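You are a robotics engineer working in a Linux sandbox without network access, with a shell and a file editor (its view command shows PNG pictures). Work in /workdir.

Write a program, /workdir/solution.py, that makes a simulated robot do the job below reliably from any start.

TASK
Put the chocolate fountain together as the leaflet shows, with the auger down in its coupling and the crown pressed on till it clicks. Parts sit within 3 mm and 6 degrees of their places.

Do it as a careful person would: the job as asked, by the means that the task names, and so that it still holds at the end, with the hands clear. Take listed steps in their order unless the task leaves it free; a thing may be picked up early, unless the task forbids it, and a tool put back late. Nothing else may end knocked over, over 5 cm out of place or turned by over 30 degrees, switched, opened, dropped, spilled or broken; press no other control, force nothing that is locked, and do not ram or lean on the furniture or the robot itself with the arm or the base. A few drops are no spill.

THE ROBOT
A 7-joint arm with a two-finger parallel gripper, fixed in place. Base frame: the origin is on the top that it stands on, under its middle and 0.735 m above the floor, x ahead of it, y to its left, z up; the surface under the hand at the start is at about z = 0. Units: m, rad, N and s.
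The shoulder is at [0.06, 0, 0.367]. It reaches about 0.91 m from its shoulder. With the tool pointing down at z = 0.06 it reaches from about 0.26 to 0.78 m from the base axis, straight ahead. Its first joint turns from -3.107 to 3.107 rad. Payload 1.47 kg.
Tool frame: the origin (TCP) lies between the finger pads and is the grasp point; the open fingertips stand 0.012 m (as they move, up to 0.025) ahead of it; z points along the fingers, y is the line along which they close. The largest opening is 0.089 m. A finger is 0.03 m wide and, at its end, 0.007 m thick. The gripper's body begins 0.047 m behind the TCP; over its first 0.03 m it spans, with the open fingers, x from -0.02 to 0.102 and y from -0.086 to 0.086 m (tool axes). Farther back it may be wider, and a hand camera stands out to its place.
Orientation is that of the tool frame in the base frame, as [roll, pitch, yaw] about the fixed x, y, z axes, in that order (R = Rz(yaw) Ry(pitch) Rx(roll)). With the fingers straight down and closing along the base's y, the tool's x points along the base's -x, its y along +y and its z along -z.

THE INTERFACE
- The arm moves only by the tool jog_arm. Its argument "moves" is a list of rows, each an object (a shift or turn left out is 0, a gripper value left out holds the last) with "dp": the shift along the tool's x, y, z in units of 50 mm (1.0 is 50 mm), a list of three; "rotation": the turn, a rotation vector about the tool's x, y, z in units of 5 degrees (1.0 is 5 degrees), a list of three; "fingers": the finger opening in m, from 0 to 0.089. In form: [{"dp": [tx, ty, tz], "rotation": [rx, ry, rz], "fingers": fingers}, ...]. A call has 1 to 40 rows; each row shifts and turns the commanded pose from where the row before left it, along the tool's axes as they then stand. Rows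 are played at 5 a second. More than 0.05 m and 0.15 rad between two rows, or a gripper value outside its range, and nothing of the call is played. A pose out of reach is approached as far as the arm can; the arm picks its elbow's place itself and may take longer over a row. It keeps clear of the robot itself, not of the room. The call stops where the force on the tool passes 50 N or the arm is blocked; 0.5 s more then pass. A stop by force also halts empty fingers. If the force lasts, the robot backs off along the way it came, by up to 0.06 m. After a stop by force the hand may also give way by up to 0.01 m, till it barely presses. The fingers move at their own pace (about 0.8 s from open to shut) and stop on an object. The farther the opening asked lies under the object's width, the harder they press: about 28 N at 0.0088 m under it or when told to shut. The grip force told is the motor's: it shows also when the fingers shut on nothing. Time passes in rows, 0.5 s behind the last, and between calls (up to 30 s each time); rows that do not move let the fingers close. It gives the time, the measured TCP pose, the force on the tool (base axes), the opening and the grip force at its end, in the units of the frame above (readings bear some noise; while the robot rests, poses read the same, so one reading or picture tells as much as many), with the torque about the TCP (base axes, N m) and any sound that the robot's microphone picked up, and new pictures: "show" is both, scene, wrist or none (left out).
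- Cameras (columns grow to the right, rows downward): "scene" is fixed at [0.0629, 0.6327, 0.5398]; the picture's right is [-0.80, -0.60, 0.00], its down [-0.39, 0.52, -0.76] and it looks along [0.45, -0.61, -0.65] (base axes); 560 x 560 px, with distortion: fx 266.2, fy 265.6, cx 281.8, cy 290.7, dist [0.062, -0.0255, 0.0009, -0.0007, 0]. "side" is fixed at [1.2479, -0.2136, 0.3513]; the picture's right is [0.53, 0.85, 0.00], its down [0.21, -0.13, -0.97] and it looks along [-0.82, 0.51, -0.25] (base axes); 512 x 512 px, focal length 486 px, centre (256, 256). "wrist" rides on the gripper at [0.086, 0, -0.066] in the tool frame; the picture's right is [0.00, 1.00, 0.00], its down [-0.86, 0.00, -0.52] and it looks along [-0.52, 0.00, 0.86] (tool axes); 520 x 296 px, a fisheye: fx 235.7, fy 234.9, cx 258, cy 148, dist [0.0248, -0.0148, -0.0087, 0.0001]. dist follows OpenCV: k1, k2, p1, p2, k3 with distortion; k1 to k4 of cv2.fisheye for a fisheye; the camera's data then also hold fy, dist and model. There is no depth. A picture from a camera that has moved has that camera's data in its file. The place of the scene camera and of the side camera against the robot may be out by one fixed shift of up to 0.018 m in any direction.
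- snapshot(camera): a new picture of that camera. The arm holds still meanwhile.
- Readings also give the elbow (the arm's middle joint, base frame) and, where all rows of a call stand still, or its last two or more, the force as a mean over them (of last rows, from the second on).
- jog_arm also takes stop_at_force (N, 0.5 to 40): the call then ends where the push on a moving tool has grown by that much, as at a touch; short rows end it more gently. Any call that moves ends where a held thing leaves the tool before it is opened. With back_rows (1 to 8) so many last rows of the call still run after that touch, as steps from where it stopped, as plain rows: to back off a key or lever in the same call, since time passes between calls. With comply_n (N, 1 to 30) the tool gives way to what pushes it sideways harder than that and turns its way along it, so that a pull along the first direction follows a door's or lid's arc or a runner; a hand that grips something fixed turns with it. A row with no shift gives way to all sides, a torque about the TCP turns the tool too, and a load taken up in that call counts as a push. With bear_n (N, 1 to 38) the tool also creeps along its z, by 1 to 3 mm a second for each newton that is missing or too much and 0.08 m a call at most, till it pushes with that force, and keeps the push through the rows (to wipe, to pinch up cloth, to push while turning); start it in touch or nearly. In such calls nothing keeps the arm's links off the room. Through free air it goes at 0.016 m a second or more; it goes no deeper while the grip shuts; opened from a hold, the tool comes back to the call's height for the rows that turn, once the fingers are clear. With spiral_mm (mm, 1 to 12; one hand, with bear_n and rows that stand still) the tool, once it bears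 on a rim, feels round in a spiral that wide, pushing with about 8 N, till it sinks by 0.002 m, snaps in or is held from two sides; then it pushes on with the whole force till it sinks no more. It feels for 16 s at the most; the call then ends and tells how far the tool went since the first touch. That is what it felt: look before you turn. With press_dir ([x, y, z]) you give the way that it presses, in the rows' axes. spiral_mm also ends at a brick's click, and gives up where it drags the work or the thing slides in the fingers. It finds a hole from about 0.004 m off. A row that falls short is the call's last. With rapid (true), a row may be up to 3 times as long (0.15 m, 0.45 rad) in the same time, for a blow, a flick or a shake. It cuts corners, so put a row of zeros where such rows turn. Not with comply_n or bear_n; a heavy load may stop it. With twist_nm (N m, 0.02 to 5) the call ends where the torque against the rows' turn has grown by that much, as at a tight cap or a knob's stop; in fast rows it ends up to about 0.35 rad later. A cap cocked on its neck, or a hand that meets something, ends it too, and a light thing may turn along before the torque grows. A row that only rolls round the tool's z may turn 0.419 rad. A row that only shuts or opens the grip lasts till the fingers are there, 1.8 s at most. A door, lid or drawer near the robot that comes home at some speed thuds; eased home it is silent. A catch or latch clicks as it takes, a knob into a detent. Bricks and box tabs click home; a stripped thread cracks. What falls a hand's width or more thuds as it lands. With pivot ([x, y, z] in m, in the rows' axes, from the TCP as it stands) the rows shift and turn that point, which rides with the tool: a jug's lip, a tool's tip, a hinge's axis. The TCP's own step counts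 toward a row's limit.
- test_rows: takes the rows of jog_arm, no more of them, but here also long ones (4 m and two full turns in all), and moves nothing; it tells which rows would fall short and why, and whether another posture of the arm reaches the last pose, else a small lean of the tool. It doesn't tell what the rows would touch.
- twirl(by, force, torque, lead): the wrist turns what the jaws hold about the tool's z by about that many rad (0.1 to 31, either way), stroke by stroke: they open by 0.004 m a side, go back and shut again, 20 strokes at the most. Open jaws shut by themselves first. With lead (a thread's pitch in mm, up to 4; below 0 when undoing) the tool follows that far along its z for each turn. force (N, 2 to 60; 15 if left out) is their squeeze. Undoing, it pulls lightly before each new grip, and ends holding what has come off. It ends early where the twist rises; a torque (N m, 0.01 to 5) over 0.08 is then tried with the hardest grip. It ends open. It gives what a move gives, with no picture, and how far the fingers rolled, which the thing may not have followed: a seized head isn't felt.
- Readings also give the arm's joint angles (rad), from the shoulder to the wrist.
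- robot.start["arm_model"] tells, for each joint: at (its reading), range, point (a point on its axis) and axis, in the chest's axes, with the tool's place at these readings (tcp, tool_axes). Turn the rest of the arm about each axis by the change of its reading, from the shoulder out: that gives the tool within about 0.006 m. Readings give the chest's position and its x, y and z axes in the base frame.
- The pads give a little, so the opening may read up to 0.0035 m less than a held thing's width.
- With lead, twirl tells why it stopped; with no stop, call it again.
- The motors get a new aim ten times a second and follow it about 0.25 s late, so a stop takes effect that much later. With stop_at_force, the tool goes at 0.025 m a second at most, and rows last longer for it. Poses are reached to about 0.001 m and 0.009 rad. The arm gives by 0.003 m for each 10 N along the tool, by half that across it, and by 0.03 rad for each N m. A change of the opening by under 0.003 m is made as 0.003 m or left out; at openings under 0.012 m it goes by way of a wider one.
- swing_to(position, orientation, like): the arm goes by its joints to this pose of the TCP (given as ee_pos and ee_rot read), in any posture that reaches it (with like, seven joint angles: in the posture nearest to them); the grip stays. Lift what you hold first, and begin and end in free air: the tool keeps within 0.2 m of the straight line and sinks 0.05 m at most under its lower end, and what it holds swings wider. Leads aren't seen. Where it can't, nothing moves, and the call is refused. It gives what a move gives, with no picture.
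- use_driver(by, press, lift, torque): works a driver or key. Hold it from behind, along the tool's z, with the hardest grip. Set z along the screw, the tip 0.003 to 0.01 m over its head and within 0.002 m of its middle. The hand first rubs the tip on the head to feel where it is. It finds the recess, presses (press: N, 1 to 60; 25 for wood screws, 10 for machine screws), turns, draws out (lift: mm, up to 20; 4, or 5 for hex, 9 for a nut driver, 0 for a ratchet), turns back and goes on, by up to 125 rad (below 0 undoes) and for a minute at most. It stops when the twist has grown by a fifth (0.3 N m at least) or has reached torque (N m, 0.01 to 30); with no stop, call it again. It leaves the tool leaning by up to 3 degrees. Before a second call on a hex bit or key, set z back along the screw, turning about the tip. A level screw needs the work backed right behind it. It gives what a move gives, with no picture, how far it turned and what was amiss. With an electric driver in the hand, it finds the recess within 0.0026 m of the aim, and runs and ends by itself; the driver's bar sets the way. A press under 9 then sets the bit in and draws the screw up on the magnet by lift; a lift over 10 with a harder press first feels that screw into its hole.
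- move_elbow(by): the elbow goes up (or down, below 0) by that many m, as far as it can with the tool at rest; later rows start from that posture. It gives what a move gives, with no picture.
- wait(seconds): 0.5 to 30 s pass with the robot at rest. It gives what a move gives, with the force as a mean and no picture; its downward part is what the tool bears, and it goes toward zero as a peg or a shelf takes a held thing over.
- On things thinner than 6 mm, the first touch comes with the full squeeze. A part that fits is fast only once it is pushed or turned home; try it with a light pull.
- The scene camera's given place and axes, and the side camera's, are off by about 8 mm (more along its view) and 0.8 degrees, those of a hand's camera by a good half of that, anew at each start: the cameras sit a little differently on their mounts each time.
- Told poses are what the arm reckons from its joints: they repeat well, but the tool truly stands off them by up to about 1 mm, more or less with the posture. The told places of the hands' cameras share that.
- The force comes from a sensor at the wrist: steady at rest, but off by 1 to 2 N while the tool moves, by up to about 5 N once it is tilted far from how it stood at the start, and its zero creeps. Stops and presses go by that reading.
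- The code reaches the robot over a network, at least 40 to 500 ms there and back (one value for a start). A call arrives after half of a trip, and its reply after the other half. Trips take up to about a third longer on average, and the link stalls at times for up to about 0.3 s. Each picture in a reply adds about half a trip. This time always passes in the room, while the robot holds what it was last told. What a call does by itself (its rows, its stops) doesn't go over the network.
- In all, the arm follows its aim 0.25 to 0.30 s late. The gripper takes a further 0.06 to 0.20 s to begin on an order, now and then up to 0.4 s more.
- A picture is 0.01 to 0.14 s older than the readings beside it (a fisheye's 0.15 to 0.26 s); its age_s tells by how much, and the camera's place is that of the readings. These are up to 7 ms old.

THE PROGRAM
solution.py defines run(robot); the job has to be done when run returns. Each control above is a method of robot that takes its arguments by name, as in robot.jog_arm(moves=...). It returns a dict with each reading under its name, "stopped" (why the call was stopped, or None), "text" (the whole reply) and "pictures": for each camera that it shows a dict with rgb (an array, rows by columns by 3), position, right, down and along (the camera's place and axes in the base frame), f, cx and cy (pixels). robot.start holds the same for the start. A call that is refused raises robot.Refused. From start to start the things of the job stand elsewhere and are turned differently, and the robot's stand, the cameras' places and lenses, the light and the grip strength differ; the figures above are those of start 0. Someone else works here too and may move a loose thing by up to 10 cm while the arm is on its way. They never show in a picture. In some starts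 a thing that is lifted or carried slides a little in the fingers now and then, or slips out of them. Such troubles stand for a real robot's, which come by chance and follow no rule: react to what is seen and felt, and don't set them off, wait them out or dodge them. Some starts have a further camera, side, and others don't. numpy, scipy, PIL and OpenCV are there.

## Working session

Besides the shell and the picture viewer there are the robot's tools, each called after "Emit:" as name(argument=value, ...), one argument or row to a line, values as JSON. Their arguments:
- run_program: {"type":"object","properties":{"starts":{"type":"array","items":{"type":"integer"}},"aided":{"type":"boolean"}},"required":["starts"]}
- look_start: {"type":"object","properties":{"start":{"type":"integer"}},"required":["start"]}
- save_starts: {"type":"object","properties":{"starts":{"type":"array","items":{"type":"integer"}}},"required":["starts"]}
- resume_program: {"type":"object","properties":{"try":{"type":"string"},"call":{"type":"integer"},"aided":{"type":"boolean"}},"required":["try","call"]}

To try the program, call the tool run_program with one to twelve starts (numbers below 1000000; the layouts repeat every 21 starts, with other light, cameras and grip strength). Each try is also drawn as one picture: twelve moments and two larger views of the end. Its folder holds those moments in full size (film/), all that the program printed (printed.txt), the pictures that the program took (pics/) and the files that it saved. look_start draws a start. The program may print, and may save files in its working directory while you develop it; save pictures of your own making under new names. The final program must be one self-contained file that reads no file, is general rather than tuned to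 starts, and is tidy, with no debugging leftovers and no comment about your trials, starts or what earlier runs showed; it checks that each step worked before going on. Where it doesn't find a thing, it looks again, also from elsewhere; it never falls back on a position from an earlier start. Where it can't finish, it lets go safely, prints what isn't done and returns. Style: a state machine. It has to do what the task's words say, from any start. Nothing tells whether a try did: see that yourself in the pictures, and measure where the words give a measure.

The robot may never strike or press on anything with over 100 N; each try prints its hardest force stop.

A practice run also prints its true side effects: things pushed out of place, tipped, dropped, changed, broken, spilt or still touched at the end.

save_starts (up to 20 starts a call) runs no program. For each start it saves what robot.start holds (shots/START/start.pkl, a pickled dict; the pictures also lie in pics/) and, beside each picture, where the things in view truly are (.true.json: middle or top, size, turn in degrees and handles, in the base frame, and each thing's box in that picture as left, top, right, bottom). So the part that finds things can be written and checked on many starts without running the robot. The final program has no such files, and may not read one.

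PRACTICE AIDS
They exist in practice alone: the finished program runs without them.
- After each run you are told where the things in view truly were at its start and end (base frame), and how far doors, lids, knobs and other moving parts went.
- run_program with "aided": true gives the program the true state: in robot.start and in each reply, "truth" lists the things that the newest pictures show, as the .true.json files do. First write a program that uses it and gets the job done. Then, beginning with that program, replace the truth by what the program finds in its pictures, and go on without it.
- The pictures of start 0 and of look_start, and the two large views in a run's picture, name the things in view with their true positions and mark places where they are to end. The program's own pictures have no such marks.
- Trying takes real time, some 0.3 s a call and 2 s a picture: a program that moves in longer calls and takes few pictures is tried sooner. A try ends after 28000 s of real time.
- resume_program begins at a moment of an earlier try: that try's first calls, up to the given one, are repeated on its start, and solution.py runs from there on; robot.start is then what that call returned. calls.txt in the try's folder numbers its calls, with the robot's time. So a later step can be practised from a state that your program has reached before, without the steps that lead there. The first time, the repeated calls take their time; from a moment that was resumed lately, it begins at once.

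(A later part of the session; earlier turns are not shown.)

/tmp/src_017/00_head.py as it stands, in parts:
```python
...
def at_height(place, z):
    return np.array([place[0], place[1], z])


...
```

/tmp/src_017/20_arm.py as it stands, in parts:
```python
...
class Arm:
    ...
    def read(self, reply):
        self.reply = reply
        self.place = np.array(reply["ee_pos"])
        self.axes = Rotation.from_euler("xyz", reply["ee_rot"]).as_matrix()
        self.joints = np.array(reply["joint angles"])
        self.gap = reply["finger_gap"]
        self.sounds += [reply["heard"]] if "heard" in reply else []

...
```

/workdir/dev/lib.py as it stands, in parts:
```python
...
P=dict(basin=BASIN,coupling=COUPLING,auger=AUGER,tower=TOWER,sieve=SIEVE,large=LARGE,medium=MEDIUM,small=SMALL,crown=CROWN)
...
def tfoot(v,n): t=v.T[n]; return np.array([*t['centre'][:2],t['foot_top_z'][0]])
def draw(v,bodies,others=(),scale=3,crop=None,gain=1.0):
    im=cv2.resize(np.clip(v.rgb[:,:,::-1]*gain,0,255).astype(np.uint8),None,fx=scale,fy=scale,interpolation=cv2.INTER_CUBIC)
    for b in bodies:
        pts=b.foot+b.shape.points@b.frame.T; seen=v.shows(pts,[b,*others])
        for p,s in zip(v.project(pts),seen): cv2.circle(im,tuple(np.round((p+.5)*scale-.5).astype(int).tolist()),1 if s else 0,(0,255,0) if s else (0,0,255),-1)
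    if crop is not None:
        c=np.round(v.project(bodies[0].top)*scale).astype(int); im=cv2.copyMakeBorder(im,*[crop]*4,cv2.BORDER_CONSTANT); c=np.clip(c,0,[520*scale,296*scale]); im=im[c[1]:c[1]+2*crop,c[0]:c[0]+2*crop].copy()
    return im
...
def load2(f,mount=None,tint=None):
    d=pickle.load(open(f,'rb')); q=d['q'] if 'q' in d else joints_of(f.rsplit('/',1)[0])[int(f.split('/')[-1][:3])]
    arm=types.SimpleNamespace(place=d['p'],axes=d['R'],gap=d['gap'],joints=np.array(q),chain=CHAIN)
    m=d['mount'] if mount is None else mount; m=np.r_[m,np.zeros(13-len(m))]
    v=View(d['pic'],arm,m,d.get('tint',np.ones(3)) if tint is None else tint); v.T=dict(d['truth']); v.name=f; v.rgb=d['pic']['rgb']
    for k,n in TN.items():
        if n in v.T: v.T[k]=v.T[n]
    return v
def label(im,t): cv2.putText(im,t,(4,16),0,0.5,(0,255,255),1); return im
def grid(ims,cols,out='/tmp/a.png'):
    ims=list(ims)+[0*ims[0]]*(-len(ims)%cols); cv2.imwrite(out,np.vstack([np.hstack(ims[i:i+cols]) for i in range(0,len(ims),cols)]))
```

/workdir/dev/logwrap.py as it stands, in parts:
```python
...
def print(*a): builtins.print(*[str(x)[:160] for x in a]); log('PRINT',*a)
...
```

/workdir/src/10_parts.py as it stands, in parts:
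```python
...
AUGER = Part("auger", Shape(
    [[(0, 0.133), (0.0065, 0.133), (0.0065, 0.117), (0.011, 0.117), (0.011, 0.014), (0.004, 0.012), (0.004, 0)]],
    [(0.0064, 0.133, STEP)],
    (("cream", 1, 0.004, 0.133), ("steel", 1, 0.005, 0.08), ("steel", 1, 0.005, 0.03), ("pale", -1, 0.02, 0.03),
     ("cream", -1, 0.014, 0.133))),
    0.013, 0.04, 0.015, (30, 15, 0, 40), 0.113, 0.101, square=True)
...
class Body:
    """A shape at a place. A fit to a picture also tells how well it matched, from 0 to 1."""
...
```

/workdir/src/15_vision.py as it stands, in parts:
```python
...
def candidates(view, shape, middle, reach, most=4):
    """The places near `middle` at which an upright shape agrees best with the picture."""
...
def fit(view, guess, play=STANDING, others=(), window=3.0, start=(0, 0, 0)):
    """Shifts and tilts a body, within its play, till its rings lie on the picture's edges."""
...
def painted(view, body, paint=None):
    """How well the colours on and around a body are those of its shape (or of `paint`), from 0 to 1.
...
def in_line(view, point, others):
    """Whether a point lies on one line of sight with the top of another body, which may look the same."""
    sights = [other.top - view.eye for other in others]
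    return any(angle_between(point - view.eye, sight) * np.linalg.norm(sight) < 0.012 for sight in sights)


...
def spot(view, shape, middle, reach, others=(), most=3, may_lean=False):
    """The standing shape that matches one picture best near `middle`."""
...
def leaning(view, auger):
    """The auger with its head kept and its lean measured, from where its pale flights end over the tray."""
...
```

```bash
cd /workdir; ls runs/019_start21/ | head -80; cut -c1-220 runs/019_start21/log.txt | sed -n 1,140p
```

```text
005_survey_basin.pkl
008_survey_basin.pkl
011_survey_basin.pkl
014_survey_basin.pkl
018_survey_basin.pkl
021_see_fountain_basin.pkl
025_see_fountain_basin.pkl
029_see_fountain_basin.pkl
035_grasp_basin.pkl
039_grasp_basin.pkl
044_grasp_basin.pkl
049_lift_basin.pkl
055_carry_basin.pkl
062_inspect_basin.pkl
068_grasp_coupling.pkl
072_grasp_coupling.pkl
076_grasp_coupling.pkl
079_lift_coupling.pkl
085_carry_coupling.pkl
097_inspect_coupling.pkl
102_grasp_auger.pkl
107_grasp_auger.pkl
112_grasp_auger.pkl
117_grasp_auger.pkl
122_grasp_auger.pkl
126_grasp_auger.pkl
130_grasp_auger.pkl
133_lift_auger.pkl
139_carry_auger.pkl
149_put_back_auger.pkl
160_see_fountain_auger.pkl
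165_see_fountain_auger.pkl
170_see_fountain_auger.pkl
175_grasp_auger.pkl
179_grasp_auger.pkl
183_grasp_auger.pkl
186_lift_auger.pkl
191_carry_auger.pkl
201_put_back_auger.pkl
206_carry_auger.pkl
216_put_back_auger.pkl
221_put_back_auger.pkl
228_put_back_auger.pkl
233_carry_auger.pkl
244_put_back_auger.pkl
258_see_fountain_auger.pkl
263_see_fountain_auger.pkl
268_see_fountain_auger.pkl
274_grasp_auger.pkl
278_grasp_auger.pkl
282_grasp_auger.pkl
285_lift_auger.pkl
291_carry_auger.pkl
301_put_back_auger.pkl
312_see_fountain_auger.pkl
317_see_fountain_auger.pkl
322_see_fountain_auger.pkl
329_grasp_auger.pkl
333_grasp_auger.pkl
337_grasp_auger.pkl
340_lift_auger.pkl
345_carry_auger.pkl
354_inspect_auger.pkl
359_grasp_tower.pkl
363_grasp_tower.pkl
367_grasp_tower.pkl
370_lift_tower.pkl
375_carry_tower.pkl
383_inspect_tower.pkl
390_grasp_sieve.pkl
394_grasp_sieve.pkl
398_grasp_sieve.pkl
401_lift_sieve.pkl
406_carry_sieve.pkl
414_inspect_sieve.pkl
421_grasp_large.pkl
425_grasp_large.pkl
430_grasp_large.pkl
433_lift_large.pkl
438_carry_large.pkl
STATE survey basin t 0 # 0 cpu 1
  #1 jog_a  t1.2 p[0.1256, 0.3766, 0.4002] F[0.1, -0.1, -0.3] g0.0888  
  #2 swing ([0.74, -0.8, 0.05, 2.32, -0.12, 1.39, -0.62], 'dq 0.01') t3.5 p[0.288, 0.1895, 0.4822] F[0.0, 0.0, -0.2] g0.0888  
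  #3 swing ([0.18, -1.26, 0.0, 2.48, -0.28, 1.46, 0.54], 'dq 0.02') t5.6 p[0.2737, -0.0267, 0.5188] F[0.3, 0.0, 0.0] g0.0888  
  #4 wait {'seconds': 0.5} t6.7 p[0.274, -0.0262, 0.5189] F[0.3, 0.2, 0.0] g0.0888  
  #5 snap
  #6 swing ([0.17, -0.32, -0.03, 2.26, 0.58, 1.15, -1.57], 'dq 0.03') t10.5 p[0.4454, 0.1633, 0.3994] F[-0.5, -0.2, -0.2] g0.0888  
  #7 wait {'seconds': 0.5} t11.6 p[0.4454, 0.1633, 0.3993] F[-0.4, -0.2, -0.2] g0.0888  
  #8 snap
  #9 swing ([0.48, -0.01, 0.16, 2.24, 0.32, 1.38, -2.64], 'dq 0.16') t14.0 p[0.2833, 0.2559, 0.2694] F[-0.2, 0.0, 0.0] g0.0888  
  #10 wait {'seconds': 0.5} t15.1 p[0.2835, 0.2556, 0.2693] F[-0.2, -0.2, -0.1] g0.0888  
  #11 snap
  #12 swing ([0.64, 0.65, -0.05, 1.39, -0.57, 1.08, 1.66], 'dq 0.05') t20.9 p[0.6584, 0.2877, 0.2699] F[0.4, -0.1, -0.2] g0.0888  
  #13 wait {'seconds': 0.5} t22.0 p[0.6588, 0.2875, 0.269] F[0.4, -0.2, -0.1] g0.0888  
  #14 snap
  #15 swing ([0.87, -0.03, 0.14, 2.05, -0.58, 1.1, 1.67], 'dq 0.17') t43.8 p[0.4027, 0.3524, 0.3675] F[0.4, 0.3, -0.2] g0.0888  
  #16 swing ([1.43, -0.71, 0.0, 2.7, -0.6, 1.14, 1.68], 'dq 0.00') t45.5 p[0.2064, 0.2674, 0.339] F[0.2, -0.1, -0.1] g0.0888  
  #17 wait {'seconds': 0.5} t46.6 p[0.2068, 0.2676, 0.3391] F[0.2, -0.1, -0.1] g0.0888  
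  #18 snap
  ERR survey basin axis [-0.4, -0.4] {'basin': [0.8, 0.2], 'large tier': [0.7, -1.7], 'medium tier': [0.4, -2.0], 'lump sieve': [0.0, -1.4], 'small tier': [0.7, -0.7], 'crown': [-0.5, -1.8], 'auger': [0.7, 0.1], 'drive c
STATE see_fountain basin t 46.6 # 18 cpu 25
  #19 swing ([0.89, 0.4, -0.0, 2.17, -0.79, 0.8, 2.3], 'dq 0.01') t52.2 p[0.4205, 0.2992, 0.1331] F[0.3, 0.0, 0.1] g0.0888  
  #20 wait {'seconds': 0.5} t53.4 p[0.4201, 0.2993, 0.1332] F[0.2, 0.0, 0.1] g0.0888  
  #21 snap
  #22 swing ([0.24, 0.38, 0.02, 1.86, 0.49, 1.24, -2.33], 'dq 0.02') t59.8 p[0.4992, 0.2205, 0.2333] F[-0.5, -0.2, -0.1] g0.0888  
  #23 swing ([0.23, 0.56, 0.05, 1.89, 0.52, 1.04, -2.42], 'dq 0.05') t60.8 p[0.4996, 0.2203, 0.1329] F[-0.5, -0.6, -0.1] g0.0888  
  #24 wait {'seconds': 0.5} t61.9 p[0.4995, 0.2202, 0.1332] F[-0.5, -0.2, -0.3] g0.0888  
  #25 snap
  #26 swing ([0.95, 0.18, -0.04, 2.16, -0.65, 0.99, 2.12], 'dq 0.04') t68.3 p[0.4202, 0.2993, 0.2327] F[0.4, 0.0, -0.1] g0.0888  
  #27 swing ([0.89, 0.4, 0.0, 2.17, -0.8, 0.81, 2.31], 'dq 0.01') t69.3 p[0.4201, 0.2998, 0.133] F[0.6, 0.3, -0.4] g0.0888  
  #28 wait {'seconds': 0.5} t70.4 p[0.4201, 0.2996, 0.1333] F[0.4, 0.1, -0.1] g0.0888  
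  #29 snap
  ERR see_fountain basin axis [0.7, -0.5] {'basin': [0.7, 0.1], 'large tier': [0.9, -1.4], 'medium tier': [0.9, -1.5], 'lump sieve': [0.5, -1.3], 'small tier': [0.7, -0.8], 'crown': [0.3, -1.7], 'auger': [1.0, -0.1], 'dr
STATE grasp basin t 70.4 # 29 cpu 30
  #30 jog_a  t75.7 p[0.4201, 0.2995, 0.1332] F[0.4, 0.0, 0.0] g0.072  
  #31 swing ([1.4, -0.4, 0.06, 2.48, -0.21, 1.21, 2.24], 'dq 0.07') t78.9 p[0.1396, 0.305, 0.3065] F[0.0, 0.1, -0.2] g0.072  
  #32 swing ([1.29, 0.11, 0.11, 2.67, -0.47, 0.55, 2.52], 'dq 0.11') t80.4 p[0.1397, 0.3061, 0.1065] F[0.1, -0.3, -0.1] g0.072  
  #34 wait {'seconds': 0.5} t81.5 p[0.1398, 0.3062, 0.1067] F[0.4, 0.1, -0.2] g0.072  
  #35 snap
  #36 jog_a  t82.8 p[0.1411, 0.3059, 0.1066] F[0.1, -0.2, -0.2] g0.072  
  #37 jog_a {'stop_at_force': 7} t86.2 p[0.1408, 0.3057, 0.0359] F[0.1, 0.0, 0.0] g0.072  
  #38 wait {'seconds': 0.5} t87.3 p[0.1408, 0.3057, 0.0359] F[0.3, 0.0, 0.0] g0.072  
  #39 snap
  #40 jog_a  t88.2 p[0.1418, 0.3056, 0.0323] F[0.0, 0.0, 0.0] g0.072  
  #41 jog_a  t89.0 p[0.1408, 0.3061, 0.0336] F[0.0, -0.1, -0.2] g0.072  
  #42 jog_a  t90.4 p[0.1406, 0.3062, 0.0337] F[0.0, -0.8, 0.0] g0.058  
  #43 wait {'seconds': 0.5} t91.5 p[0.1406, 0.3062, 0.0337] F[-0.1, 0.4, -0.1] g0.058  
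  #44 snap
  ERR grasp basin axis [0.7, -0.5] held [2.3, 0.3, 0.0] tilt 0
STATE lift basin t 91.5 # 44 cpu 32
  #45 jog_a  t92.4 p[0.1411, 0.3059, 0.0469] F[0.3, 0.1, -1.8] g0.058  
  #46 jog_a  t93.2 p[0.1412, 0.3162, 0.0468] F[0.2, 0.1, -1.9] g0.058  
  #47 jog_a  t94.2 p[0.1413, 0.3163, 0.0648] F[0.1, 0.0, -2.1] g0.058  
  #48 wait {'seconds': 0.5} t95.3 p[0.1413, 0.3162, 0.0647] F[0.1, 0.0, -2.2] g0.058  
  #49 snap
  ERR lift basin axis [0.7, -0.5] held [2.0, 0.3, 0.0] tilt 0
STATE carry basin t 95.3 # 49 cpu 32
  #50 swing ([1.37, -0.04, 0.13, 2.42, -0.25, 0.93, 2.36], 'dq 0.12') t97.3 p[0.1252, 0.3643, 0.2154] F[0.2, 0.0, -2.2] g0.058  
  #51 swing ([0.63, 0.18, -0.02, 2.01, -0.19, 1.14, 2.45], 'dq 0.02') t99.2 p[0.4555, 0.2322, 0.2579] F[0.1, 0.0, -1.9] g0.058  
  #52 swing ([0.63, 0.35, -0.02, 2.1, -0.22, 0.89, 2.51], 'dq 0.02') t100.4 p[0.4548, 0.2317, 0.1571] F[-0.1, 0.0, -2.0] g0.058  
  #54 wait {'seconds': 0.5} t101.6 p[0.4552, 0.2317, 0.1576] F[0.0, 0.0, -1.8] g0.058  
  #55 snap
  #56 jog_a  t102.5 p[0.4596, 0.2588, 0.1578] F[0.2, 0.0, -1.7] g0.058  
  ERR carry basin axis [0.7, -0.5] held [0.4, -0.4, 0.1] tilt 0
STATE seat basin t 102.5 # 56 cpu 32
  #57 jog_a  t103.5 p[0.4601, 0.2586, 0.1344] F[0.4, 0.0, -2.0] g0.058  
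  #58 jog_a {'stop_at_force': 4} t106.6 p[0.4599, 0.2586, 0.1046] F[0.5, -0.3, -1.9] g0.058 stopped in row 11: the force on the tool changed by as much  
  #59 jog_a  t108.0 p[0.4598, 0.2586, 0.1045] F[0.4, -0.1, -0.2] g0.0729  
  #60 jog_a  t109.3 p[0.4598, 0.2587, 0.1674] F[0.2, 0.1, -0.2] g0.0729  
  ERR seat basin axis [0.7, -0.5]
STATE inspect basin t 109.3 # 60 cpu 32
  #61 wait {'seconds': 0.5} t110.4 p[0.46, 0.2587, 0.1671] F[0.1, 0.0, -0.1] g0.0729  
  #62 snap
  ERR inspect basin axis [0.7, -0.1] foot [0.0, 0.0, 75.0] tilt 0
STATE grasp drive coupling t 110.4 # 62 cpu 32
  #63 jog_a  t112.7 p[0.46, 0.2587, 0.1671] F[0.2, 0.0, -0.2] g0.0269  
  #64 swing ([1.49, 0.12, -0.95, 2.33, -0.04, 0.96, 2.66], 'dq 0.05') t115.7 p[0.3959, 0.1776, 0.1982] F[0.2, -0.1, -0.1] g0.0269  
  #65 swing ([1.74, 0.26, -0.98, 2.65, 0.24, 0.61, 2.63], 'dq 0.02') t116.9 p[0.296, 0.1777, 0.0976] F[-0.2, -0.1, -0.3] g0.0269  
  #67 wait {'seconds': 0.5} t118.0 p[0.2964, 0.1781, 0.098] F[0.3, -0.2, -0.1] g0.0269  
  #68 snap
  #69 jog_a  t119.0 p[0.2975, 0.1781, 0.098] F[0.1, -0.1, -0.1] g0.0269  
  #70 jog_a {'stop_at_force': 7} t121.8 p[0.2968, 0.1771, 0.0443] F[0.2, -0.1, 0.1] g0.0265  
  #71 wait {'seconds': 0.5} t122.8 p[0.2968, 0.1771, 0.0445] F[0.0, -0.2, 0.1] g0.0265  
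  #72 snap
  #73 jog_a  t123.7 p[0.2971, 0.1769, 0.0412] F[0.1, -0.1, 0.1] g0.0265  
  #74 jog_a  t125.1 p[0.2971, 0.177, 0.0412] F[0.1, -0.1, 0.2] g0.0189  
  #75 wait {'seconds': 0.5} t126.2 p[0.2971, 0.177, 0.0412] F[0.1, 0.1, 0.3] g0.0189  
  #76 snap
  ERR grasp drive coupling axis [0.7, -0.1] held [1.1, -0.4, 0.0] tilt 0 sq 0.0
STATE lift drive coupling t 126.2 # 76 cpu 34
  #77 jog_a  t127.5 p[0.2964, 0.177, 0.072] F[0.1, -0.2, -0.3] g0.0189  
  #78 wait {'seconds': 0.5} t128.6 p[0.2968, 0.1773, 0.072] F[-0.1, -0.2, -0.2] g0.0189  
  #79 snap
  ERR lift drive coupling axis [0.7, -0.1] held [0.7, -0.0, -0.2] tilt 0 sq -0.0
STATE carry drive coupling t 128.6 # 79 cpu 34
  #80 swing ([1.26, 0.09, -0.76, 2.44, -0.1, 0.87, 2.66], 'dq 0.06') t130.3 p[0.3871, 0.1475, 0.1726] F[0.0, 0.3, -0.5] g0.0189  
  #81 swing ([0.64, 0.12, 0.0, 2.29, -0.39, 0.64, 1.39], 'dq 0.01') t132.5 p[0.4616, 0.2588, 0.2141] F[0.3, -0.2, -0.2] g0.0189  
  #82 swing ([0.64, 0.23, -0.02, 2.31, -0.47, 0.52, 1.48], 'dq 0.02') t133.4 p[0.461, 0.2586, 0.1638] F[0.0, -0.1, -0.3] g0.0189  
  #84 wait {'seconds': 0.5} t134.6 p[0.4612, 0.2589, 0.1644] F[0.1, 0.0, -0.1] g0.0189  
  #85 snap
  #86 jog_a  t135.6 p[0.4611, 0.2588, 0.1643] F[0.4, -0.1, -0.2] g0.0189  
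  ERR carry drive coupling axis [0.9, -0.6] held [0.4, -1.3, 0.1] tilt 0 sq 0.7
STATE seat drive coupling t 135.6 # 86 cpu 34
  #87 jog_a  t136.6 p[0.461, 0.2583, 0.1408] F[0.1, 0.1, -0.3] g0.0189  
  #88 jog_a  t137.4 p[0.4624, 0.2594, 0.1421] F[0.1, -0.1, -0.2] g0.0189  
  #89 jog_a  t138.2 p[0.4609, 0.2583, 0.1405] F[0.3, 0.0, -0.1] g0.0189  
  #90 jog_a  t139.0 p[0.4623, 0.258, 0.1418] F[0.4, -0.2, -0.3] g0.0189  
  #91 jog_a {'stop_at_force': 4} t140.5 p[0.4623, 0.258, 0.1334] F[0.0, -0.4, -0.3] g0.0189 stopped in row 5: the force on the tool changed by as much a 
  #92 jog_a {'bear_n': 8, 'spiral_mm': 3} t149.0 p[0.4596, 0.2562, 0.1257] F[3.9, 2.3, -1.9] g0.0189 stopped in row 6: it sank and bears again, or is held from t {'the tool went since the first touch': [-0.0026, -0.0019,
  #93 jog_a {'stop_at_force': 4} t150.3 p[0.461, 0.2566, 0.1243] F[0.3, 0.3, 0.1] g0.0189 stopped in row 2: the force on the tool changed by as much a 
  #94 jog_a  t151.5 p[0.4609, 0.2566, 0.1243] F[0.1, -0.3, -0.1] g0.0336  
  #95 jog_a  t152.7 p[0.4608, 0.2564, 0.1713] F[0.1, -0.1, -0.3] g0.0336  
  ERR seat drive coupling axis [0.9, -0.6]
STATE inspect drive coupling t 152.7 # 95 cpu 34
  #96 wait {'seconds': 0.5} t153.8 p[0.4606, 0.2565, 0.1715] F[0.2, 0.0, -0.2] g0.0336  
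  #97 snap
  ERR inspect drive coupling axis [1.2, -0.8] foot [0.0, 0.0, 87.0] tilt 0
STATE grasp auger t 153.8 # 97 cpu 34
  #98 jog_a  t155.4 p[0.4606, 0.2566, 0.1715] F[0.1, 0.0, -0.2] g0.0396  
  #99 swing ([0.99, 0.11, 0.11, 2.29, -0.42, 1.15, 2.58], 'dq 0.11') t158.1 p[0.2902, 0.2837, 0.2061] F[0.4, 0.0, 0.0] g0.0396  
  #101 wait {'seconds': 0.5} t159.3 p[0.2903, 0.2837, 0.2061] F[0.3, 0.1, 0.0] g0.0396  
  #102 snap
  ERR grasp auger axis [1.2, -0.8]
STATE grasp auger t 159.3 # 102 cpu 35
  #103 jog_a  t160.7 p[0.2903, 0.2837, 0.2061] F[0.1, 0.1, 0.0] g0.0396  
  #104 swing ([0.81, 0.09, -0.0, 2.28, -0.02, 1.14, 2.51], 'dq 0.00') t162.2 p[0.3086, 0.2539, 0.2035] F[-0.3, 0.2, 0.2] g0.0396  
  #106 wait {'seconds': 0.5} t163.3 p[0.3087, 0.254, 0.2039] F[-0.1, 0.0, 0.1] g0.0396  
  #107 snap
  ERR grasp auger axis [1.2, -0.8]
STATE grasp auger t 163.3 # 107 cpu 36
  #108 jog_a  t164.7 p[0.3087, 0.254, 0.2039] F[-0.1, 0.0, -0.1] g0.0396  
  #109 swing ([0.97, 0.1, 0.13, 2.29, -0.42, 1.17, 2.57], 'dq 0.13') t166.3 p[0.2913, 0.2805, 0.2119] F[0.4, 0.1, 0.1] g0.0396  
  #111 wait {'seconds': 0.5} t167.4 p[0.2913, 0.2805, 0.2118] F[0.3, 0.0, 0.1] g0.0396  
  #112 snap
  ERR grasp auger axis [1.2, -0.8]
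STATE grasp auger t 167.4 # 112 cpu 36
  #113 jog_a  t168.8 p[0.2913, 0.2805, 0.2118] F[0.3, -0.1, 0.0] g0.0396  
  #114 swing ([0.8, 0.09, 0.01, 2.27, -0.03, 1.16, 2.52], 'dq 0.01') t170.4 p[0.3094, 0.2536, 0.2098] F[0.0, 0.0, 0.0] g0.0396  
  #116 wait {'seconds': 0.5} t171.5 p[0.309, 0.2536, 0.2095] F[0.0, -0.1, 0.2] g0.0396  
  #117 snap
```

```bash
cd /workdir; cut -c1-200 runs/019_start21/log.txt | sed -n 141,330p | grep -E "STATE|ERR|PRINT|EVENT" | head -60
cat > dev/z1.py <<'E'
exec(open('/workdir/dev/lib.py').read())
ims=[]
for n in ['102','107','112','117','122','175','274','329']:
    f=glob.glob(f'/workdir/runs/019_start21/{n}_*.pkl')[0]; v=load2(f)
    t=v.T['auger']; foot=tfoot(v,'auger')
    b=spot(v,AUGER.shape,at_height(foot,0.004),0.03,(),5,True)
    b0=spot(v,AUGER.shape,at_height(foot,0.004),0.03,(),5,False)
    print(n,t['centre'],t['tilt'],t['foot_top_z'],'up',b.up,'foot',b.foot*1000,'top',b.top*1000,b.match,'| upright',b0.top*1000,b0.match)
    ims.append(label(cv2.resize(draw(v,[b],scale=2),None,fx=0.7,fy=0.7),n))
grid(ims[:4],2)
E
OMP_NUM_THREADS=1 python dev/z1.py
```

```text
  ERR grasp auger axis [1.2, -0.8]
STATE grasp auger t 171.5 # 117 cpu 37
  ERR grasp auger axis [1.2, -0.8] held [2.3, -4.4, 10.3] tilt 1 sq 2.8
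STATE lift auger t 184.2 # 130 cpu 38
  ERR lift auger axis [1.2, -0.8] held [1.3, -4.4, 9.6] tilt 0 sq 2.9
STATE carry auger t 186.6 # 133 cpu 38
  ERR carry auger axis [0.7, -0.4] held [1.8, -3.7, 9.3] tilt 1 sq 2.9
STATE seat auger t 193.9 # 140 cpu 38
  ERR seat auger axis [0.7, -0.4] held [2.0, -3.6, 9.6] tilt 1 sq 2.9
PRINT seat, auger: a move was stopped: it fell short
STATE put_back auger t 195.7 # 142 cpu 38
  ERR put_back auger axis [0.7, -0.4]
STATE see_fountain auger t 210.1 # 155 cpu 38
  ERR see_fountain auger axis [0.4, -0.3] turn 2.1
STATE grasp auger t 235.1 # 170 cpu 40
  ERR grasp auger axis [0.4, -0.3] held [5.7, -1.2, 10.3] tilt 0 sq -0.1
STATE lift auger t 248.8 # 183 cpu 40
  ERR lift auger axis [0.4, -0.3] held [5.0, -1.2, 10.5] tilt 0 sq -0.0
STATE carry auger t 251.2 # 186 cpu 40
  ERR carry auger axis [0.5, -0.6] held [-1.1, -3.8, 9.2] tilt 0 sq 0.3
STATE seat auger t 257.0 # 192 cpu 41
  ERR seat auger axis [0.5, -0.6] held [-0.2, -3.8, 9.4] tilt 1 sq 0.2
PRINT seat, auger: a move was stopped: it fell short
STATE put_back auger t 258.8 # 194 cpu 41
  ERR put_back auger axis [0.5, -0.6] held [3.9, -0.7, 9.6] tilt 1 sq -0.1
STATE carry auger t 265.2 # 201 cpu 41
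  ERR carry auger axis [0.4, -0.6] held [-1.7, -2.9, 9.8] tilt 1 sq 3.1
STATE seat auger t 271.0 # 207 cpu 42
  ERR seat auger axis [0.4, -0.6] held [-1.0, -2.3, 9.3] tilt 2 sq 4.1
PRINT seat, auger: a move was stopped: it fell short
STATE put_back auger t 272.8 # 209 cpu 42
EVENT inhand auger 217 280.4 [-2.4, -0.7, -2.4] tilt 1 [0.291, 0.284, 0.082] gap 0.0129 None
  ERR put_back auger axis [0.4, -0.6] held [5.5, 0.3, 9.6] tilt 1 sq 7.0
PRINT put_back, auger: a move was stopped: it fell short
STATE put_back auger t 282.0 # 219 cpu 42
EVENT inhand auger 226 287.4 [1.4, -2.7, -1.4] tilt 3 [0.288, 0.279, 0.07] gap 0.0129 None
  ERR put_back auger axis [0.4, -0.6] held [5.3, -4.2, 8.0] tilt 3 sq 3.5
PRINT put_back, auger: a move was stopped: it fell short
STATE put_back auger t 287.4 # 226 cpu 42
  ERR put_back auger axis [0.4, -0.6] held [4.0, -2.0, 7.0] tilt 3 sq 3.5
STATE carry auger t 288.5 # 228 cpu 42
  ERR carry auger axis [0.5, -0.4] held [-2.8, -3.0, 7.2] tilt 3 sq 4.0
STATE seat auger t 294.6 # 234 cpu 42
  ERR seat auger axis [0.5, -0.4] held [-2.9, -2.8, 7.2] tilt 3 sq 4.0
PRINT seat, auger: a move was stopped: it fell short
STATE put_back auger t 297.2 # 237 cpu 42
EVENT inhand auger 250 311.7 [-1.8, 2.4, -2.6] tilt 1 [0.29, 0.283, 0.071] gap 0.0129 stopped in row 6: it sank and bears again, or is held from two sides; the commanded pose is now the measured one
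  ERR put_back auger axis [0.5, -0.4]
STATE see_fountain auger t 315.1 # 253 cpu 43
102 [0.29, 0.282, 0.071] 0 [0.005, 0.138] up [-0.  0.  1.] foot [290.43 281.56   4.  ] top [290.43 281.56 137.  ] 0.5512741836863068 | upright [290.43 281.56 137.  ] 0.5512741836863068
107 [0.29, 0.282, 0.071] 0 [0.005, 0.138] up [-0.  0.  1.] foot [290.59 282.75   4.  ] top [290.59 282.75 137.  ] 0.6379841971156939 | upright [290.59 282.75 137.  ] 0.6379841971156939
112 [0.29, 0.282, 0.071] 0 [0.005, 0.138] up [-0.  0.  1.] foot [290.48 281.69   4.  ] top [290.48 281.69 137.  ] 0.5718974745939152 | upright [290.48 281.69 137.  ] 0.5718974745939152
117 [0.29, 0.282, 0.071] 0 [0.005, 0.138] up [-0.  0.  1.] foot [290.63 282.86   4.  ] top [290.63 282.86 137.  ] 0.6863194969161684 | upright [290.63 282.86 137.  ] 0.6863194969161684
122 [0.29, 0.282, 0.071] 0 [0.005, 0.138] up [-0.  0.  1.] foot [290.24 281.76   4.  ] top [290.24 281.76 137.  ] 0.6476680607228623 | upright [290.24 281.76 137.  ] 0.6476680607228623
175 [0.29, 0.282, 0.071] 0 [0.005, 0.138] up [-0. -0.  1.] foot [291.44 280.9    4.  ] top [291.44 280.9  137.  ] 0.7347480967136992 | upright [291.44 280.9  137.  ] 0.7347480967136992
274 [0.29, 0.282, 0.071] 0 [0.005, 0.138] up [-0. -0.  1.] foot [290.52 280.82   4.  ] top [290.52 280.82 137.  ] 0.7162718770955949 | upright [290.52 280.82 137.  ] 0.7162718770955949
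329 [0.29, 0.282, 0.071] 0 [0.005, 0.138] up [ 0. -0.  1.] foot [290.8  279.64   4.  ] top [290.8  279.64 137.  ] 0.5219975551036501 | upright [290.8  279.64 137.  ] 0.5219975551036501
```

View /tmp/a.png

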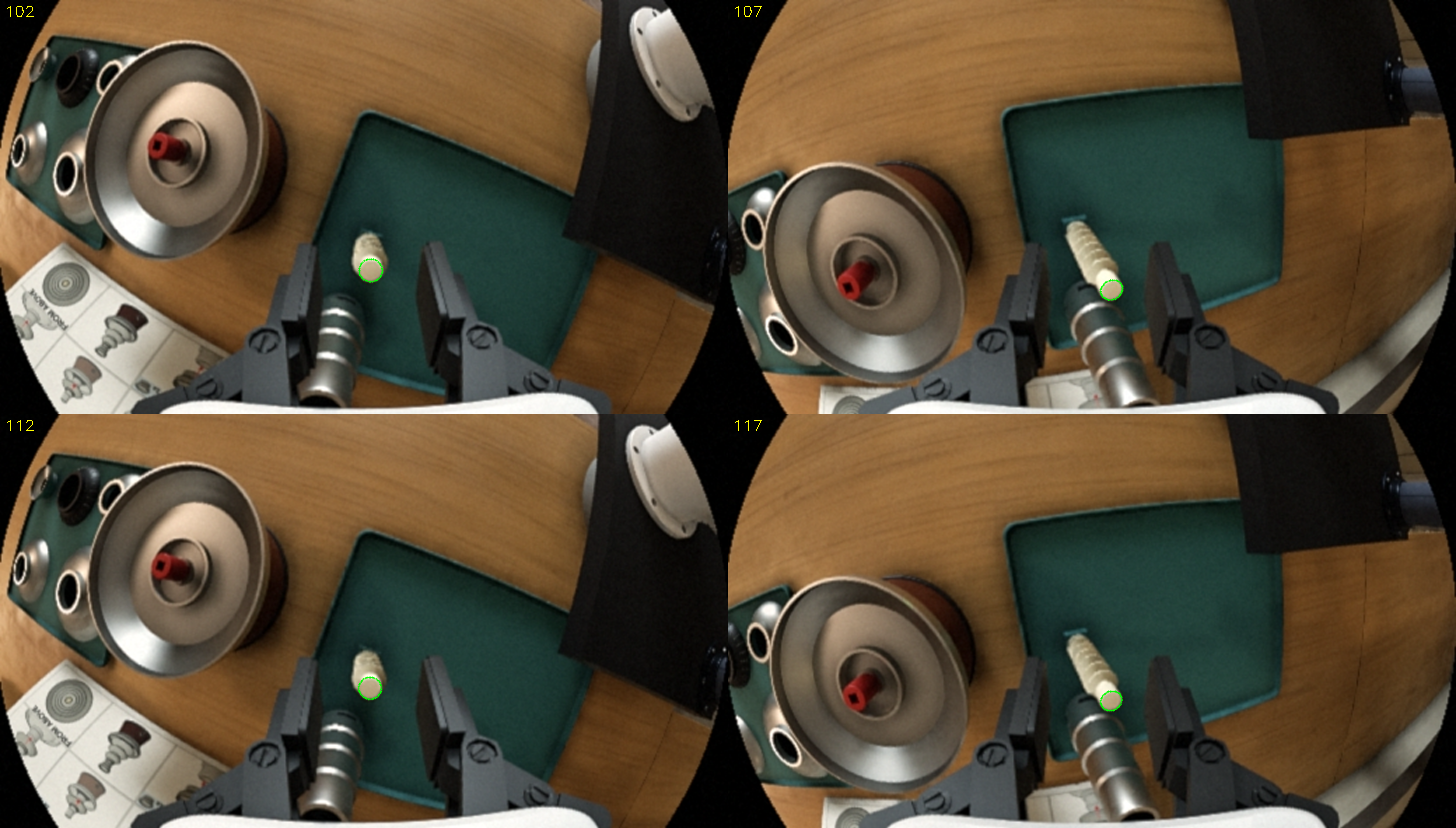

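```bash
cd /workdir; cat > dev/z1.py <<'E'
exec(open('/workdir/dev/lib.py').read())
known=None
for n in ['102','107','112','117','122','175']:
    f=glob.glob(f'/workdir/runs/019_start21/{n}_*.pkl')[0]; v=load2(f)
    foot=tfoot(v,'auger')
    if known is None: known=Body(AUGER.shape,at_height(foot+[0.001,0,0],0.004))
    others=[Body(P[k].shape,tfoot(v,k)) for k in ('tower','sieve','large','medium','small','crown')]
    mid=at_height(known.top,known.foot[2])
    for c in candidates(v,AUGER.shape,mid,0.03,5):
        b=fit(v,Body(AUGER.shape,c),others=others); l=leaning(v,b)
        print('   ',b.top*1000,round(b.match,2),'up',l.up,'paint',round(painted(v,l),2),in_line(v,l.top,others))
    b=spot(v,AUGER.shape,mid,0.03,others,5,True)
    print(n,'up',b.up,'foot',b.foot*1000,'top',b.top*1000,b.match); known=b
E
OMP_NUM_THREADS=1 python dev/z1.py; grep -n "ERR see_fountain basin" runs/019_start21/log.txt | cut -c1-700
```

```text
    [290.34 281.57 137.  ] 0.53 up [-0.  0.  1.] paint 1.0 False
    [297.03 268.54 137.  ] 0.54 up [ 0.16 -0.24  0.96] paint 1.0 False
    [297.13 272.55 137.  ] 0.47 up [ 0.16 -0.24  0.96] paint 1.0 False
    [283.34 291.71 137.  ] 0.26 up [-0.06  0.09  0.99] paint 0.0 False
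    [290.15 294.25 137.  ] 0.33 up [-0.    0.11  0.99] paint 0.0 False
102 up [ 0.16 -0.24  0.96] foot [275.39 300.37   9.69] top [297.03 268.54 137.  ] 0.5427517778983181
    [291.89 279.1  142.69] 0.59 up [ 0. -0.  1.] paint 1.0 False
    [293.97 273.06 142.69] 0.49 up [ 0.02 -0.07  1.  ] paint 1.0 False
    [296.17 259.71 142.69] 0.54 up [ 0.04 -0.18  0.98] paint 1.0 False
    [292.66 267.72 142.69] 0.47 up [ 0.01 -0.12  0.99] paint 1.0 False
    [304.68 243.12 142.69] 0.51 up [ 0. -0.  1.] paint 1.0 False
107 up [ 0. -0.  1.] foot [291.89 279.1    9.69] top [291.89 279.1  142.69] 0.5877556012566725
    [291.28 280.12 142.69] 0.55 up [ 0. -0.  1.] paint 1.0 False
    [292.48 272.34 142.69] 0.37 up [ 0.   -0.08  1.  ] paint 1.0 False
    [297.77 267.4  142.69] 0.58 up [ 0.16 -0.23  0.96] paint 1.0 False
    [290.21 292.28 142.69] 0.38 up [-0.01  0.1   1.  ] paint 0.0 False
    [287.55 302.12 142.69] 0.3 up [-0.03  0.18  0.98] paint 0.0 False
112 up [ 0.16 -0.23  0.96] foot [276.81 297.81  14.92] top [297.77 267.4  142.69] 0.5826514500057279
    [293.01 276.12 147.92] 0.61 up [ 0.   -0.03  1.  ] paint 1.0 False
    [293.78 264.93 147.92] 0.51 up [ 0.01 -0.13  0.99] paint 1.0 False
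    [297.24 257.98 147.92] 0.53 up [ 0.04 -0.19  0.98] paint 1.0 False
    [305.13 242.15 147.92] 0.59 up [-0. -0.  1.] paint 1.0 False
    [294.18 295.16 147.92] 0.42 up [0.01 0.13 0.99] paint 0.0 False
117 up [ 0.   -0.03  1.  ] foot [292.74 280.64  15.  ] top [293.01 276.12 147.92] 0.6080439896119325
    [291.73 278.57 148.  ] 0.63 up [ 0. -0.  1.] paint 1.0 False
    [298.68 264.17 148.  ] 0.5 up [-0. -0.  1.] paint 1.0 False
    [290.79 291.05 148.  ] 0.35 up [-0.    0.09  1.  ] paint 0.0 False
    [287.29 290.34 148.  ] 0.28 up [-0.03  0.08  1.  ] paint 0.0 False
    [281.2  299.29 148.  ] 0.22 up [-0.09  0.16  0.98] paint 0.0 False
122 up [ 0. -0.  1.] foot [291.73 278.57  15.  ] top [291.73 278.57 148.  ] 0.6269960531520032
    [293.96 281.15 148.  ] 0.63 up [-0. -0.  1.] paint 1.0 False
    [307.33 282.16 148.  ] 0.52 up [ 0.24 -0.04  0.97] paint 1.0 False
    [281.59 282.11 148.  ] 0.2 up [-0.1 -0.   1. ] paint 0.0 False
    [262.48 282.85 148.  ] 0.11 up [ 0. -0.  1.] paint 0.0 False
    [300.98 254.43 148.  ] 0.24 up [-0. -0.  1.] paint 0.0 False
175 up [-0. -0.  1.] foot [293.96 281.15  15.  ] top [293.96 281.15 148.  ] 0.6272631201271303
33:  ERR see_fountain basin axis [0.7, -0.5] {'basin': [0.7, 0.1], 'large tier': [0.9, -1.4], 'medium tier': [0.9, -1.5], 'lump sieve': [0.5, -1.3], 'small tier': [0.7, -0.8], 'crown': [0.3, -1.7], 'auger': [1.0, -0.1], 'drive coupling': [0.9, -0.4], 'tower': [1.0, -0.2]} mount [-3.2, 3.4, -9.3, 6.9, 1.6, 8.1, -0.5, 0.3, 0.8, 0.4, -11.9, -2.3, 0.3] turn -0.0
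```

```bash
cd /workdir; grep -n "STATE grasp small" runs/019_start25/log.txt | head -2; awk '/STATE grasp small/{f=1} f' runs/019_start25/log.txt | cut -c1-190 | head -60; ls runs/019_start25 | tail -50 | head -30
```

```text
313:STATE grasp small tier t 354.3 # 251 cpu 46
STATE grasp small tier t 354.3 # 251 cpu 46
  #252 jog_a  t356.3 p[0.4528, 0.217, 0.2428] F[-0.2, 0.7, 1.2] g0.0573  
  #253 swing ([0.14, -0.26, 0.01, 2.54, 0.95, 0.85, -1.9], 'dq 0.01') t357.7 p[0.4374, 0.1697, 0.2928] F[0.0, 0.9, 1.6] g0.0573  
  #254 swing ([0.22, 0.68, 0.04, 1.87, 1.17, 0.52, -1.99], 'dq 0.04') t359.7 p[0.6292, 0.2099, 0.102] F[-0.2, 0.8, 1.4] g0.0573  
  #256 wait {'seconds': 0.5} t360.9 p[0.6292, 0.2097, 0.1024] F[0.0, 0.8, 1.1] g0.0573  
  #257 snap
  #258 jog_a  t361.9 p[0.6283, 0.2095, 0.1023] F[0.2, 0.7, 1.5] g0.0573  
  #259 jog_a {'stop_at_force': 7} t364.3 p[0.6287, 0.2093, 0.0557] F[-0.1, 0.9, 1.3] g0.0573  
  #260 wait {'seconds': 0.5} t365.4 p[0.6286, 0.2092, 0.0558] F[0.1, 0.7, 1.3] g0.0573  
  #261 snap
  #262 jog_a  t366.5 p[0.6288, 0.2091, 0.0534] F[-0.2, 0.6, 1.5] g0.0573  
  #263 jog_a  t367.9 p[0.6287, 0.209, 0.0534] F[-0.3, 0.6, 1.7] g0.0425  
  #264 wait {'seconds': 0.5} t369.0 p[0.6287, 0.209, 0.0534] F[0.2, 0.8, 1.1] g0.0425  
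  #265 snap
  ERR grasp small tier axis [-0.8, -0.7] held [-0.8, -0.5, -0.0] tilt 0
STATE lift small tier t 369.0 # 265 cpu 46
  #266 jog_a  t370.3 p[0.6287, 0.2083, 0.0836] F[-0.1, 0.6, 0.6] g0.0425  
  #267 wait {'seconds': 0.5} t371.4 p[0.6291, 0.2087, 0.0845] F[-0.3, 0.8, 0.8] g0.0425  
  #268 snap
  ERR lift small tier axis [-0.8, -0.7] held [-0.4, 0.2, 0.1] tilt 0
STATE carry small tier t 371.4 # 268 cpu 46
  #269 swing ([0.26, 0.01, 0.05, 1.89, 0.62, 1.38, -1.86], 'dq 0.05') t373.7 p[0.4577, 0.2656, 0.408] F[-0.1, 0.1, 1.2] g0.0421  
  #270 swing ([0.26, 0.09, 0.07, 2.07, 0.67, 1.16, -2.01], 'dq 0.07') t374.8 p[0.4574, 0.2656, 0.3071] F[-0.7, 0.6, 1.6] g0.0421  
  #272 wait {'seconds': 0.5} t375.9 p[0.4574, 0.2655, 0.3074] F[-0.1, 0.2, 1.4] g0.0421  
  #273 snap
EVENT inhand small tier 274 377.5 [-4.3, -0.5, 4.0] tilt 1 [0.46, 0.259, 0.267] gap 0.0417 None
  #274 jog_a  t377.5 p[0.4611, 0.2574, 0.3073] F[-0.6, 0.4, 1.0] g0.0417  
  ERR carry small tier axis [-0.5, -0.0] held [-0.5, 0.6, 5.9] tilt 1
STATE seat small tier t 377.5 # 274 cpu 47
EVENT inhand small tier 275 378.2 [-16.3, -5.6, 20.8] tilt 47 [0.456, 0.256, 0.23] gap 0.0312 stopped in row 2: the held thing left the tool; the commanded pose is now the measured one
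  #275 jog_a  t378.2 p[0.4617, 0.2579, 0.2967] F[-0.2, 0.4, 1.7] g0.0312 stopped in row 2: the held thing left the tool; the commande 
  ERR seat small tier axis [-0.5, -0.0] held [4.2, 4.1, 32.3] tilt 47
PRINT seat, small tier: a move was stopped: stopped in row 2: the held thing left the tool; the commanded pose is now the measured one
STATE back_off small tier t 378.2 # 275 cpu 47
  #276 jog_a  t379.6 p[0.4615, 0.2577, 0.2963] F[-0.5, 0.2, 1.8] g0.0573  
  #277 jog_a  t380.8 p[0.4614, 0.258, 0.327] F[-0.4, 0.2, 1.7] g0.0573  
  ERR back_off small tier axis [-0.5, -0.0]
STATE review small tier t 380.8 # 277 cpu 47
  #278 jog_a  t382.2 p[0.4614, 0.258, 0.327] F[-0.5, 0.2, 1.6] g0.0889  
  #279 swing ([0.11, 0.2, -0.02, 2.02, 0.79, 1.32, -2.24], 'dq 0.02') t384.1 p[0.4855, 0.1965, 0.2925] F[-0.3, 0.2, 1.9] g0.0889  
  #280 wait {'seconds': 0.5} t385.2 p[0.4854, 0.1967, 0.2925] F[-0.4, 0.2, 2.1] g0.0889  
  #281 snap
  #282 swing ([0.11, 0.13, -0.02, 1.97, 0.77, 1.41, -2.15], 'dq 0.00') t386.5 p[0.4854, 0.1971, 0.3429] F[-0.7, 0.0, 1.7] g0.0889  
  #283 swing ([0.53, 0.26, 0.02, 1.78, 0.06, 1.54, 0.08], 'dq 0.03') t389.8 p[0.418, 0.2404, 0.2951] F[-1.0, -0.7, -0.3] g0.0889  
  #284 swing ([1.04, 0.4, -0.03, 1.58, -0.62, 1.68, 2.3], 'dq 0.03') t393.1 p[0.4327, 0.3237, 0.342] F[-1.4, -0.5, -1.6] g0.0889  
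  #285 swing ([1.04, 0.45, -0.03, 1.64, -0.62, 1.58, 2.36], 'dq 0.03') t394.0 p[0.433, 0.3239, 0.292] F[-1.4, -0.1, -1.7] g0.0889  
  #286 wait {'seconds': 0.5} t395.1 p[0.433, 0.3238, 0.292] F[-1.4, -0.4, -1.2] g0.0889  
  #287 snap
  ERR review small tier axis [-0.4, -0.3] foot [-4.0, -4.0, 190.0] tilt 47
STATE search small tier t 395.1 # 287 cpu 51
  #288 swing ([0.93, 0.41, -0.0, 1.82, -0.48, 1.25, 2.34], 'dq 0.00') t400.1 p[0.4309, 0.331, 0.2291] F[-0.9, 0.0, -1.2] g0.0889  
  #289 wait {'seconds': 0.5} t401.1 p[0.431, 0.3309, 0.2293] F[-0.9, 0.0, -1.1] g0.0889  
  #290 snap
  #291 swing ([0.93, 0.34, 0.0, 1.77, -0.47, 1.36, 2.29], 'dq 0.01') t402.4 p[0.4308, 0.3312, 0.2794] F[-1.0, -0.3, -1.4] g0.0889  
  #292 swing ([0.15, 0.06, 0.01, 1.98, 0.55, 1.28, -2.01], 'dq 0.01') t408.0 p[0.4914, 0.1835, 0.3396] F[-0.5, 0.3, 1.1] g0.0889  
  #293 swing ([0.16, 0.12, 0.02, 2.06, 0.58, 1.16, -2.08], 'dq 0.02') t409.1 p[0.4915, 0.1835, 0.2886] F[-0.6, 0.5, 1.4] g0.0889  
  #294 wait {'seconds': 0.5} t410.2 p[0.4916, 0.1835, 0.289] F[-0.5, 0.5, 1.5] g0.0889  
  #295 snap
  #296 swing ([0.16, 0.21, 0.04, 2.13, 0.63, 1.02, -2.15], 'dq 0.04') t412.3 p[0.4884, 0.1899, 0.2288] F[-0.6, 0.3, 1.5] g0.0889  
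  #297 wait {'seconds': 0.5} t413.4 p[0.4884, 0.1901, 0.2294] F[-0.5, 0.5, 1.3] g0.0889  
452_search_small.pkl
455_search_small.pkl
458_search_small.pkl
462_review_small.pkl
466_review_small.pkl
469_search_small.pkl
473_search_small.pkl
476_search_small.pkl
481_search_small.pkl
485_search_small.pkl
488_search_small.pkl
492_search_small.pkl
495_search_small.pkl
499_review_small.pkl
503_review_small.pkl
506_search_small.pkl
510_search_small.pkl
513_search_small.pkl
518_search_small.pkl
521_search_small.pkl
524_search_small.pkl
527_search_small.pkl
530_search_small.pkl
534_review_small.pkl
538_review_small.pkl
541_search_small.pkl
545_search_small.pkl
548_search_small.pkl
553_search_small.pkl
557_search_small.pkl
```

```bash
cd /workdir; cat > dev/z2.py <<'E'
exec(open('/workdir/dev/lib.py').read())
ims=[]
for n in ['273','281','287','295']:
    f=glob.glob(f'/workdir/runs/019_start25/{n}_*.pkl')[0]; v=load2(f)
    print(n,v.T['small'])
    ims.append(label(cv2.resize(draw(v,[],scale=2),None,fx=0.7,fy=0.7),n))
grid(ims[:4],2)
E
OMP_NUM_THREADS=1 python dev/z2.py; ls runs/019_start25/ | grep -v pkl; ls runs/019_start25/film
```

```text
273 {'name': 'small tier', 'centre': [0.456, 0.268, 0.273], 'size': [0.078, 0.078, 0.03], 'yaw': 41.0, 'tilt': 1, 'foot_top_z': [0.257, 0.288]}
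281 {'name': 'small tier', 'centre': [0.456, 0.256, 0.23], 'size': [0.078, 0.078, 0.03], 'yaw': 35.0, 'tilt': 47, 'foot_top_z': [0.19, 0.271]}
287 {'name': 'small tier', 'centre': [0.456, 0.256, 0.23], 'size': [0.078, 0.078, 0.03], 'yaw': 35.0, 'tilt': 47, 'foot_top_z': [0.19, 0.271]}
295 {'name': 'small tier', 'centre': [0.456, 0.256, 0.23], 'size': [0.078, 0.078, 0.03], 'yaw': 35.0, 'tilt': 47, 'foot_top_z': [0.19, 0.271]}
calls.txt
film
film.png
log.txt
pics
printed.txt
solution.py
00_0s.png
01_62s.png
02_90s.png
03_126s.png
04_177s.png
05_223s.png
06_316s.png
07_393s.png
08_545s.png
09_748s.png
10_834s.png
11_955s.png
```

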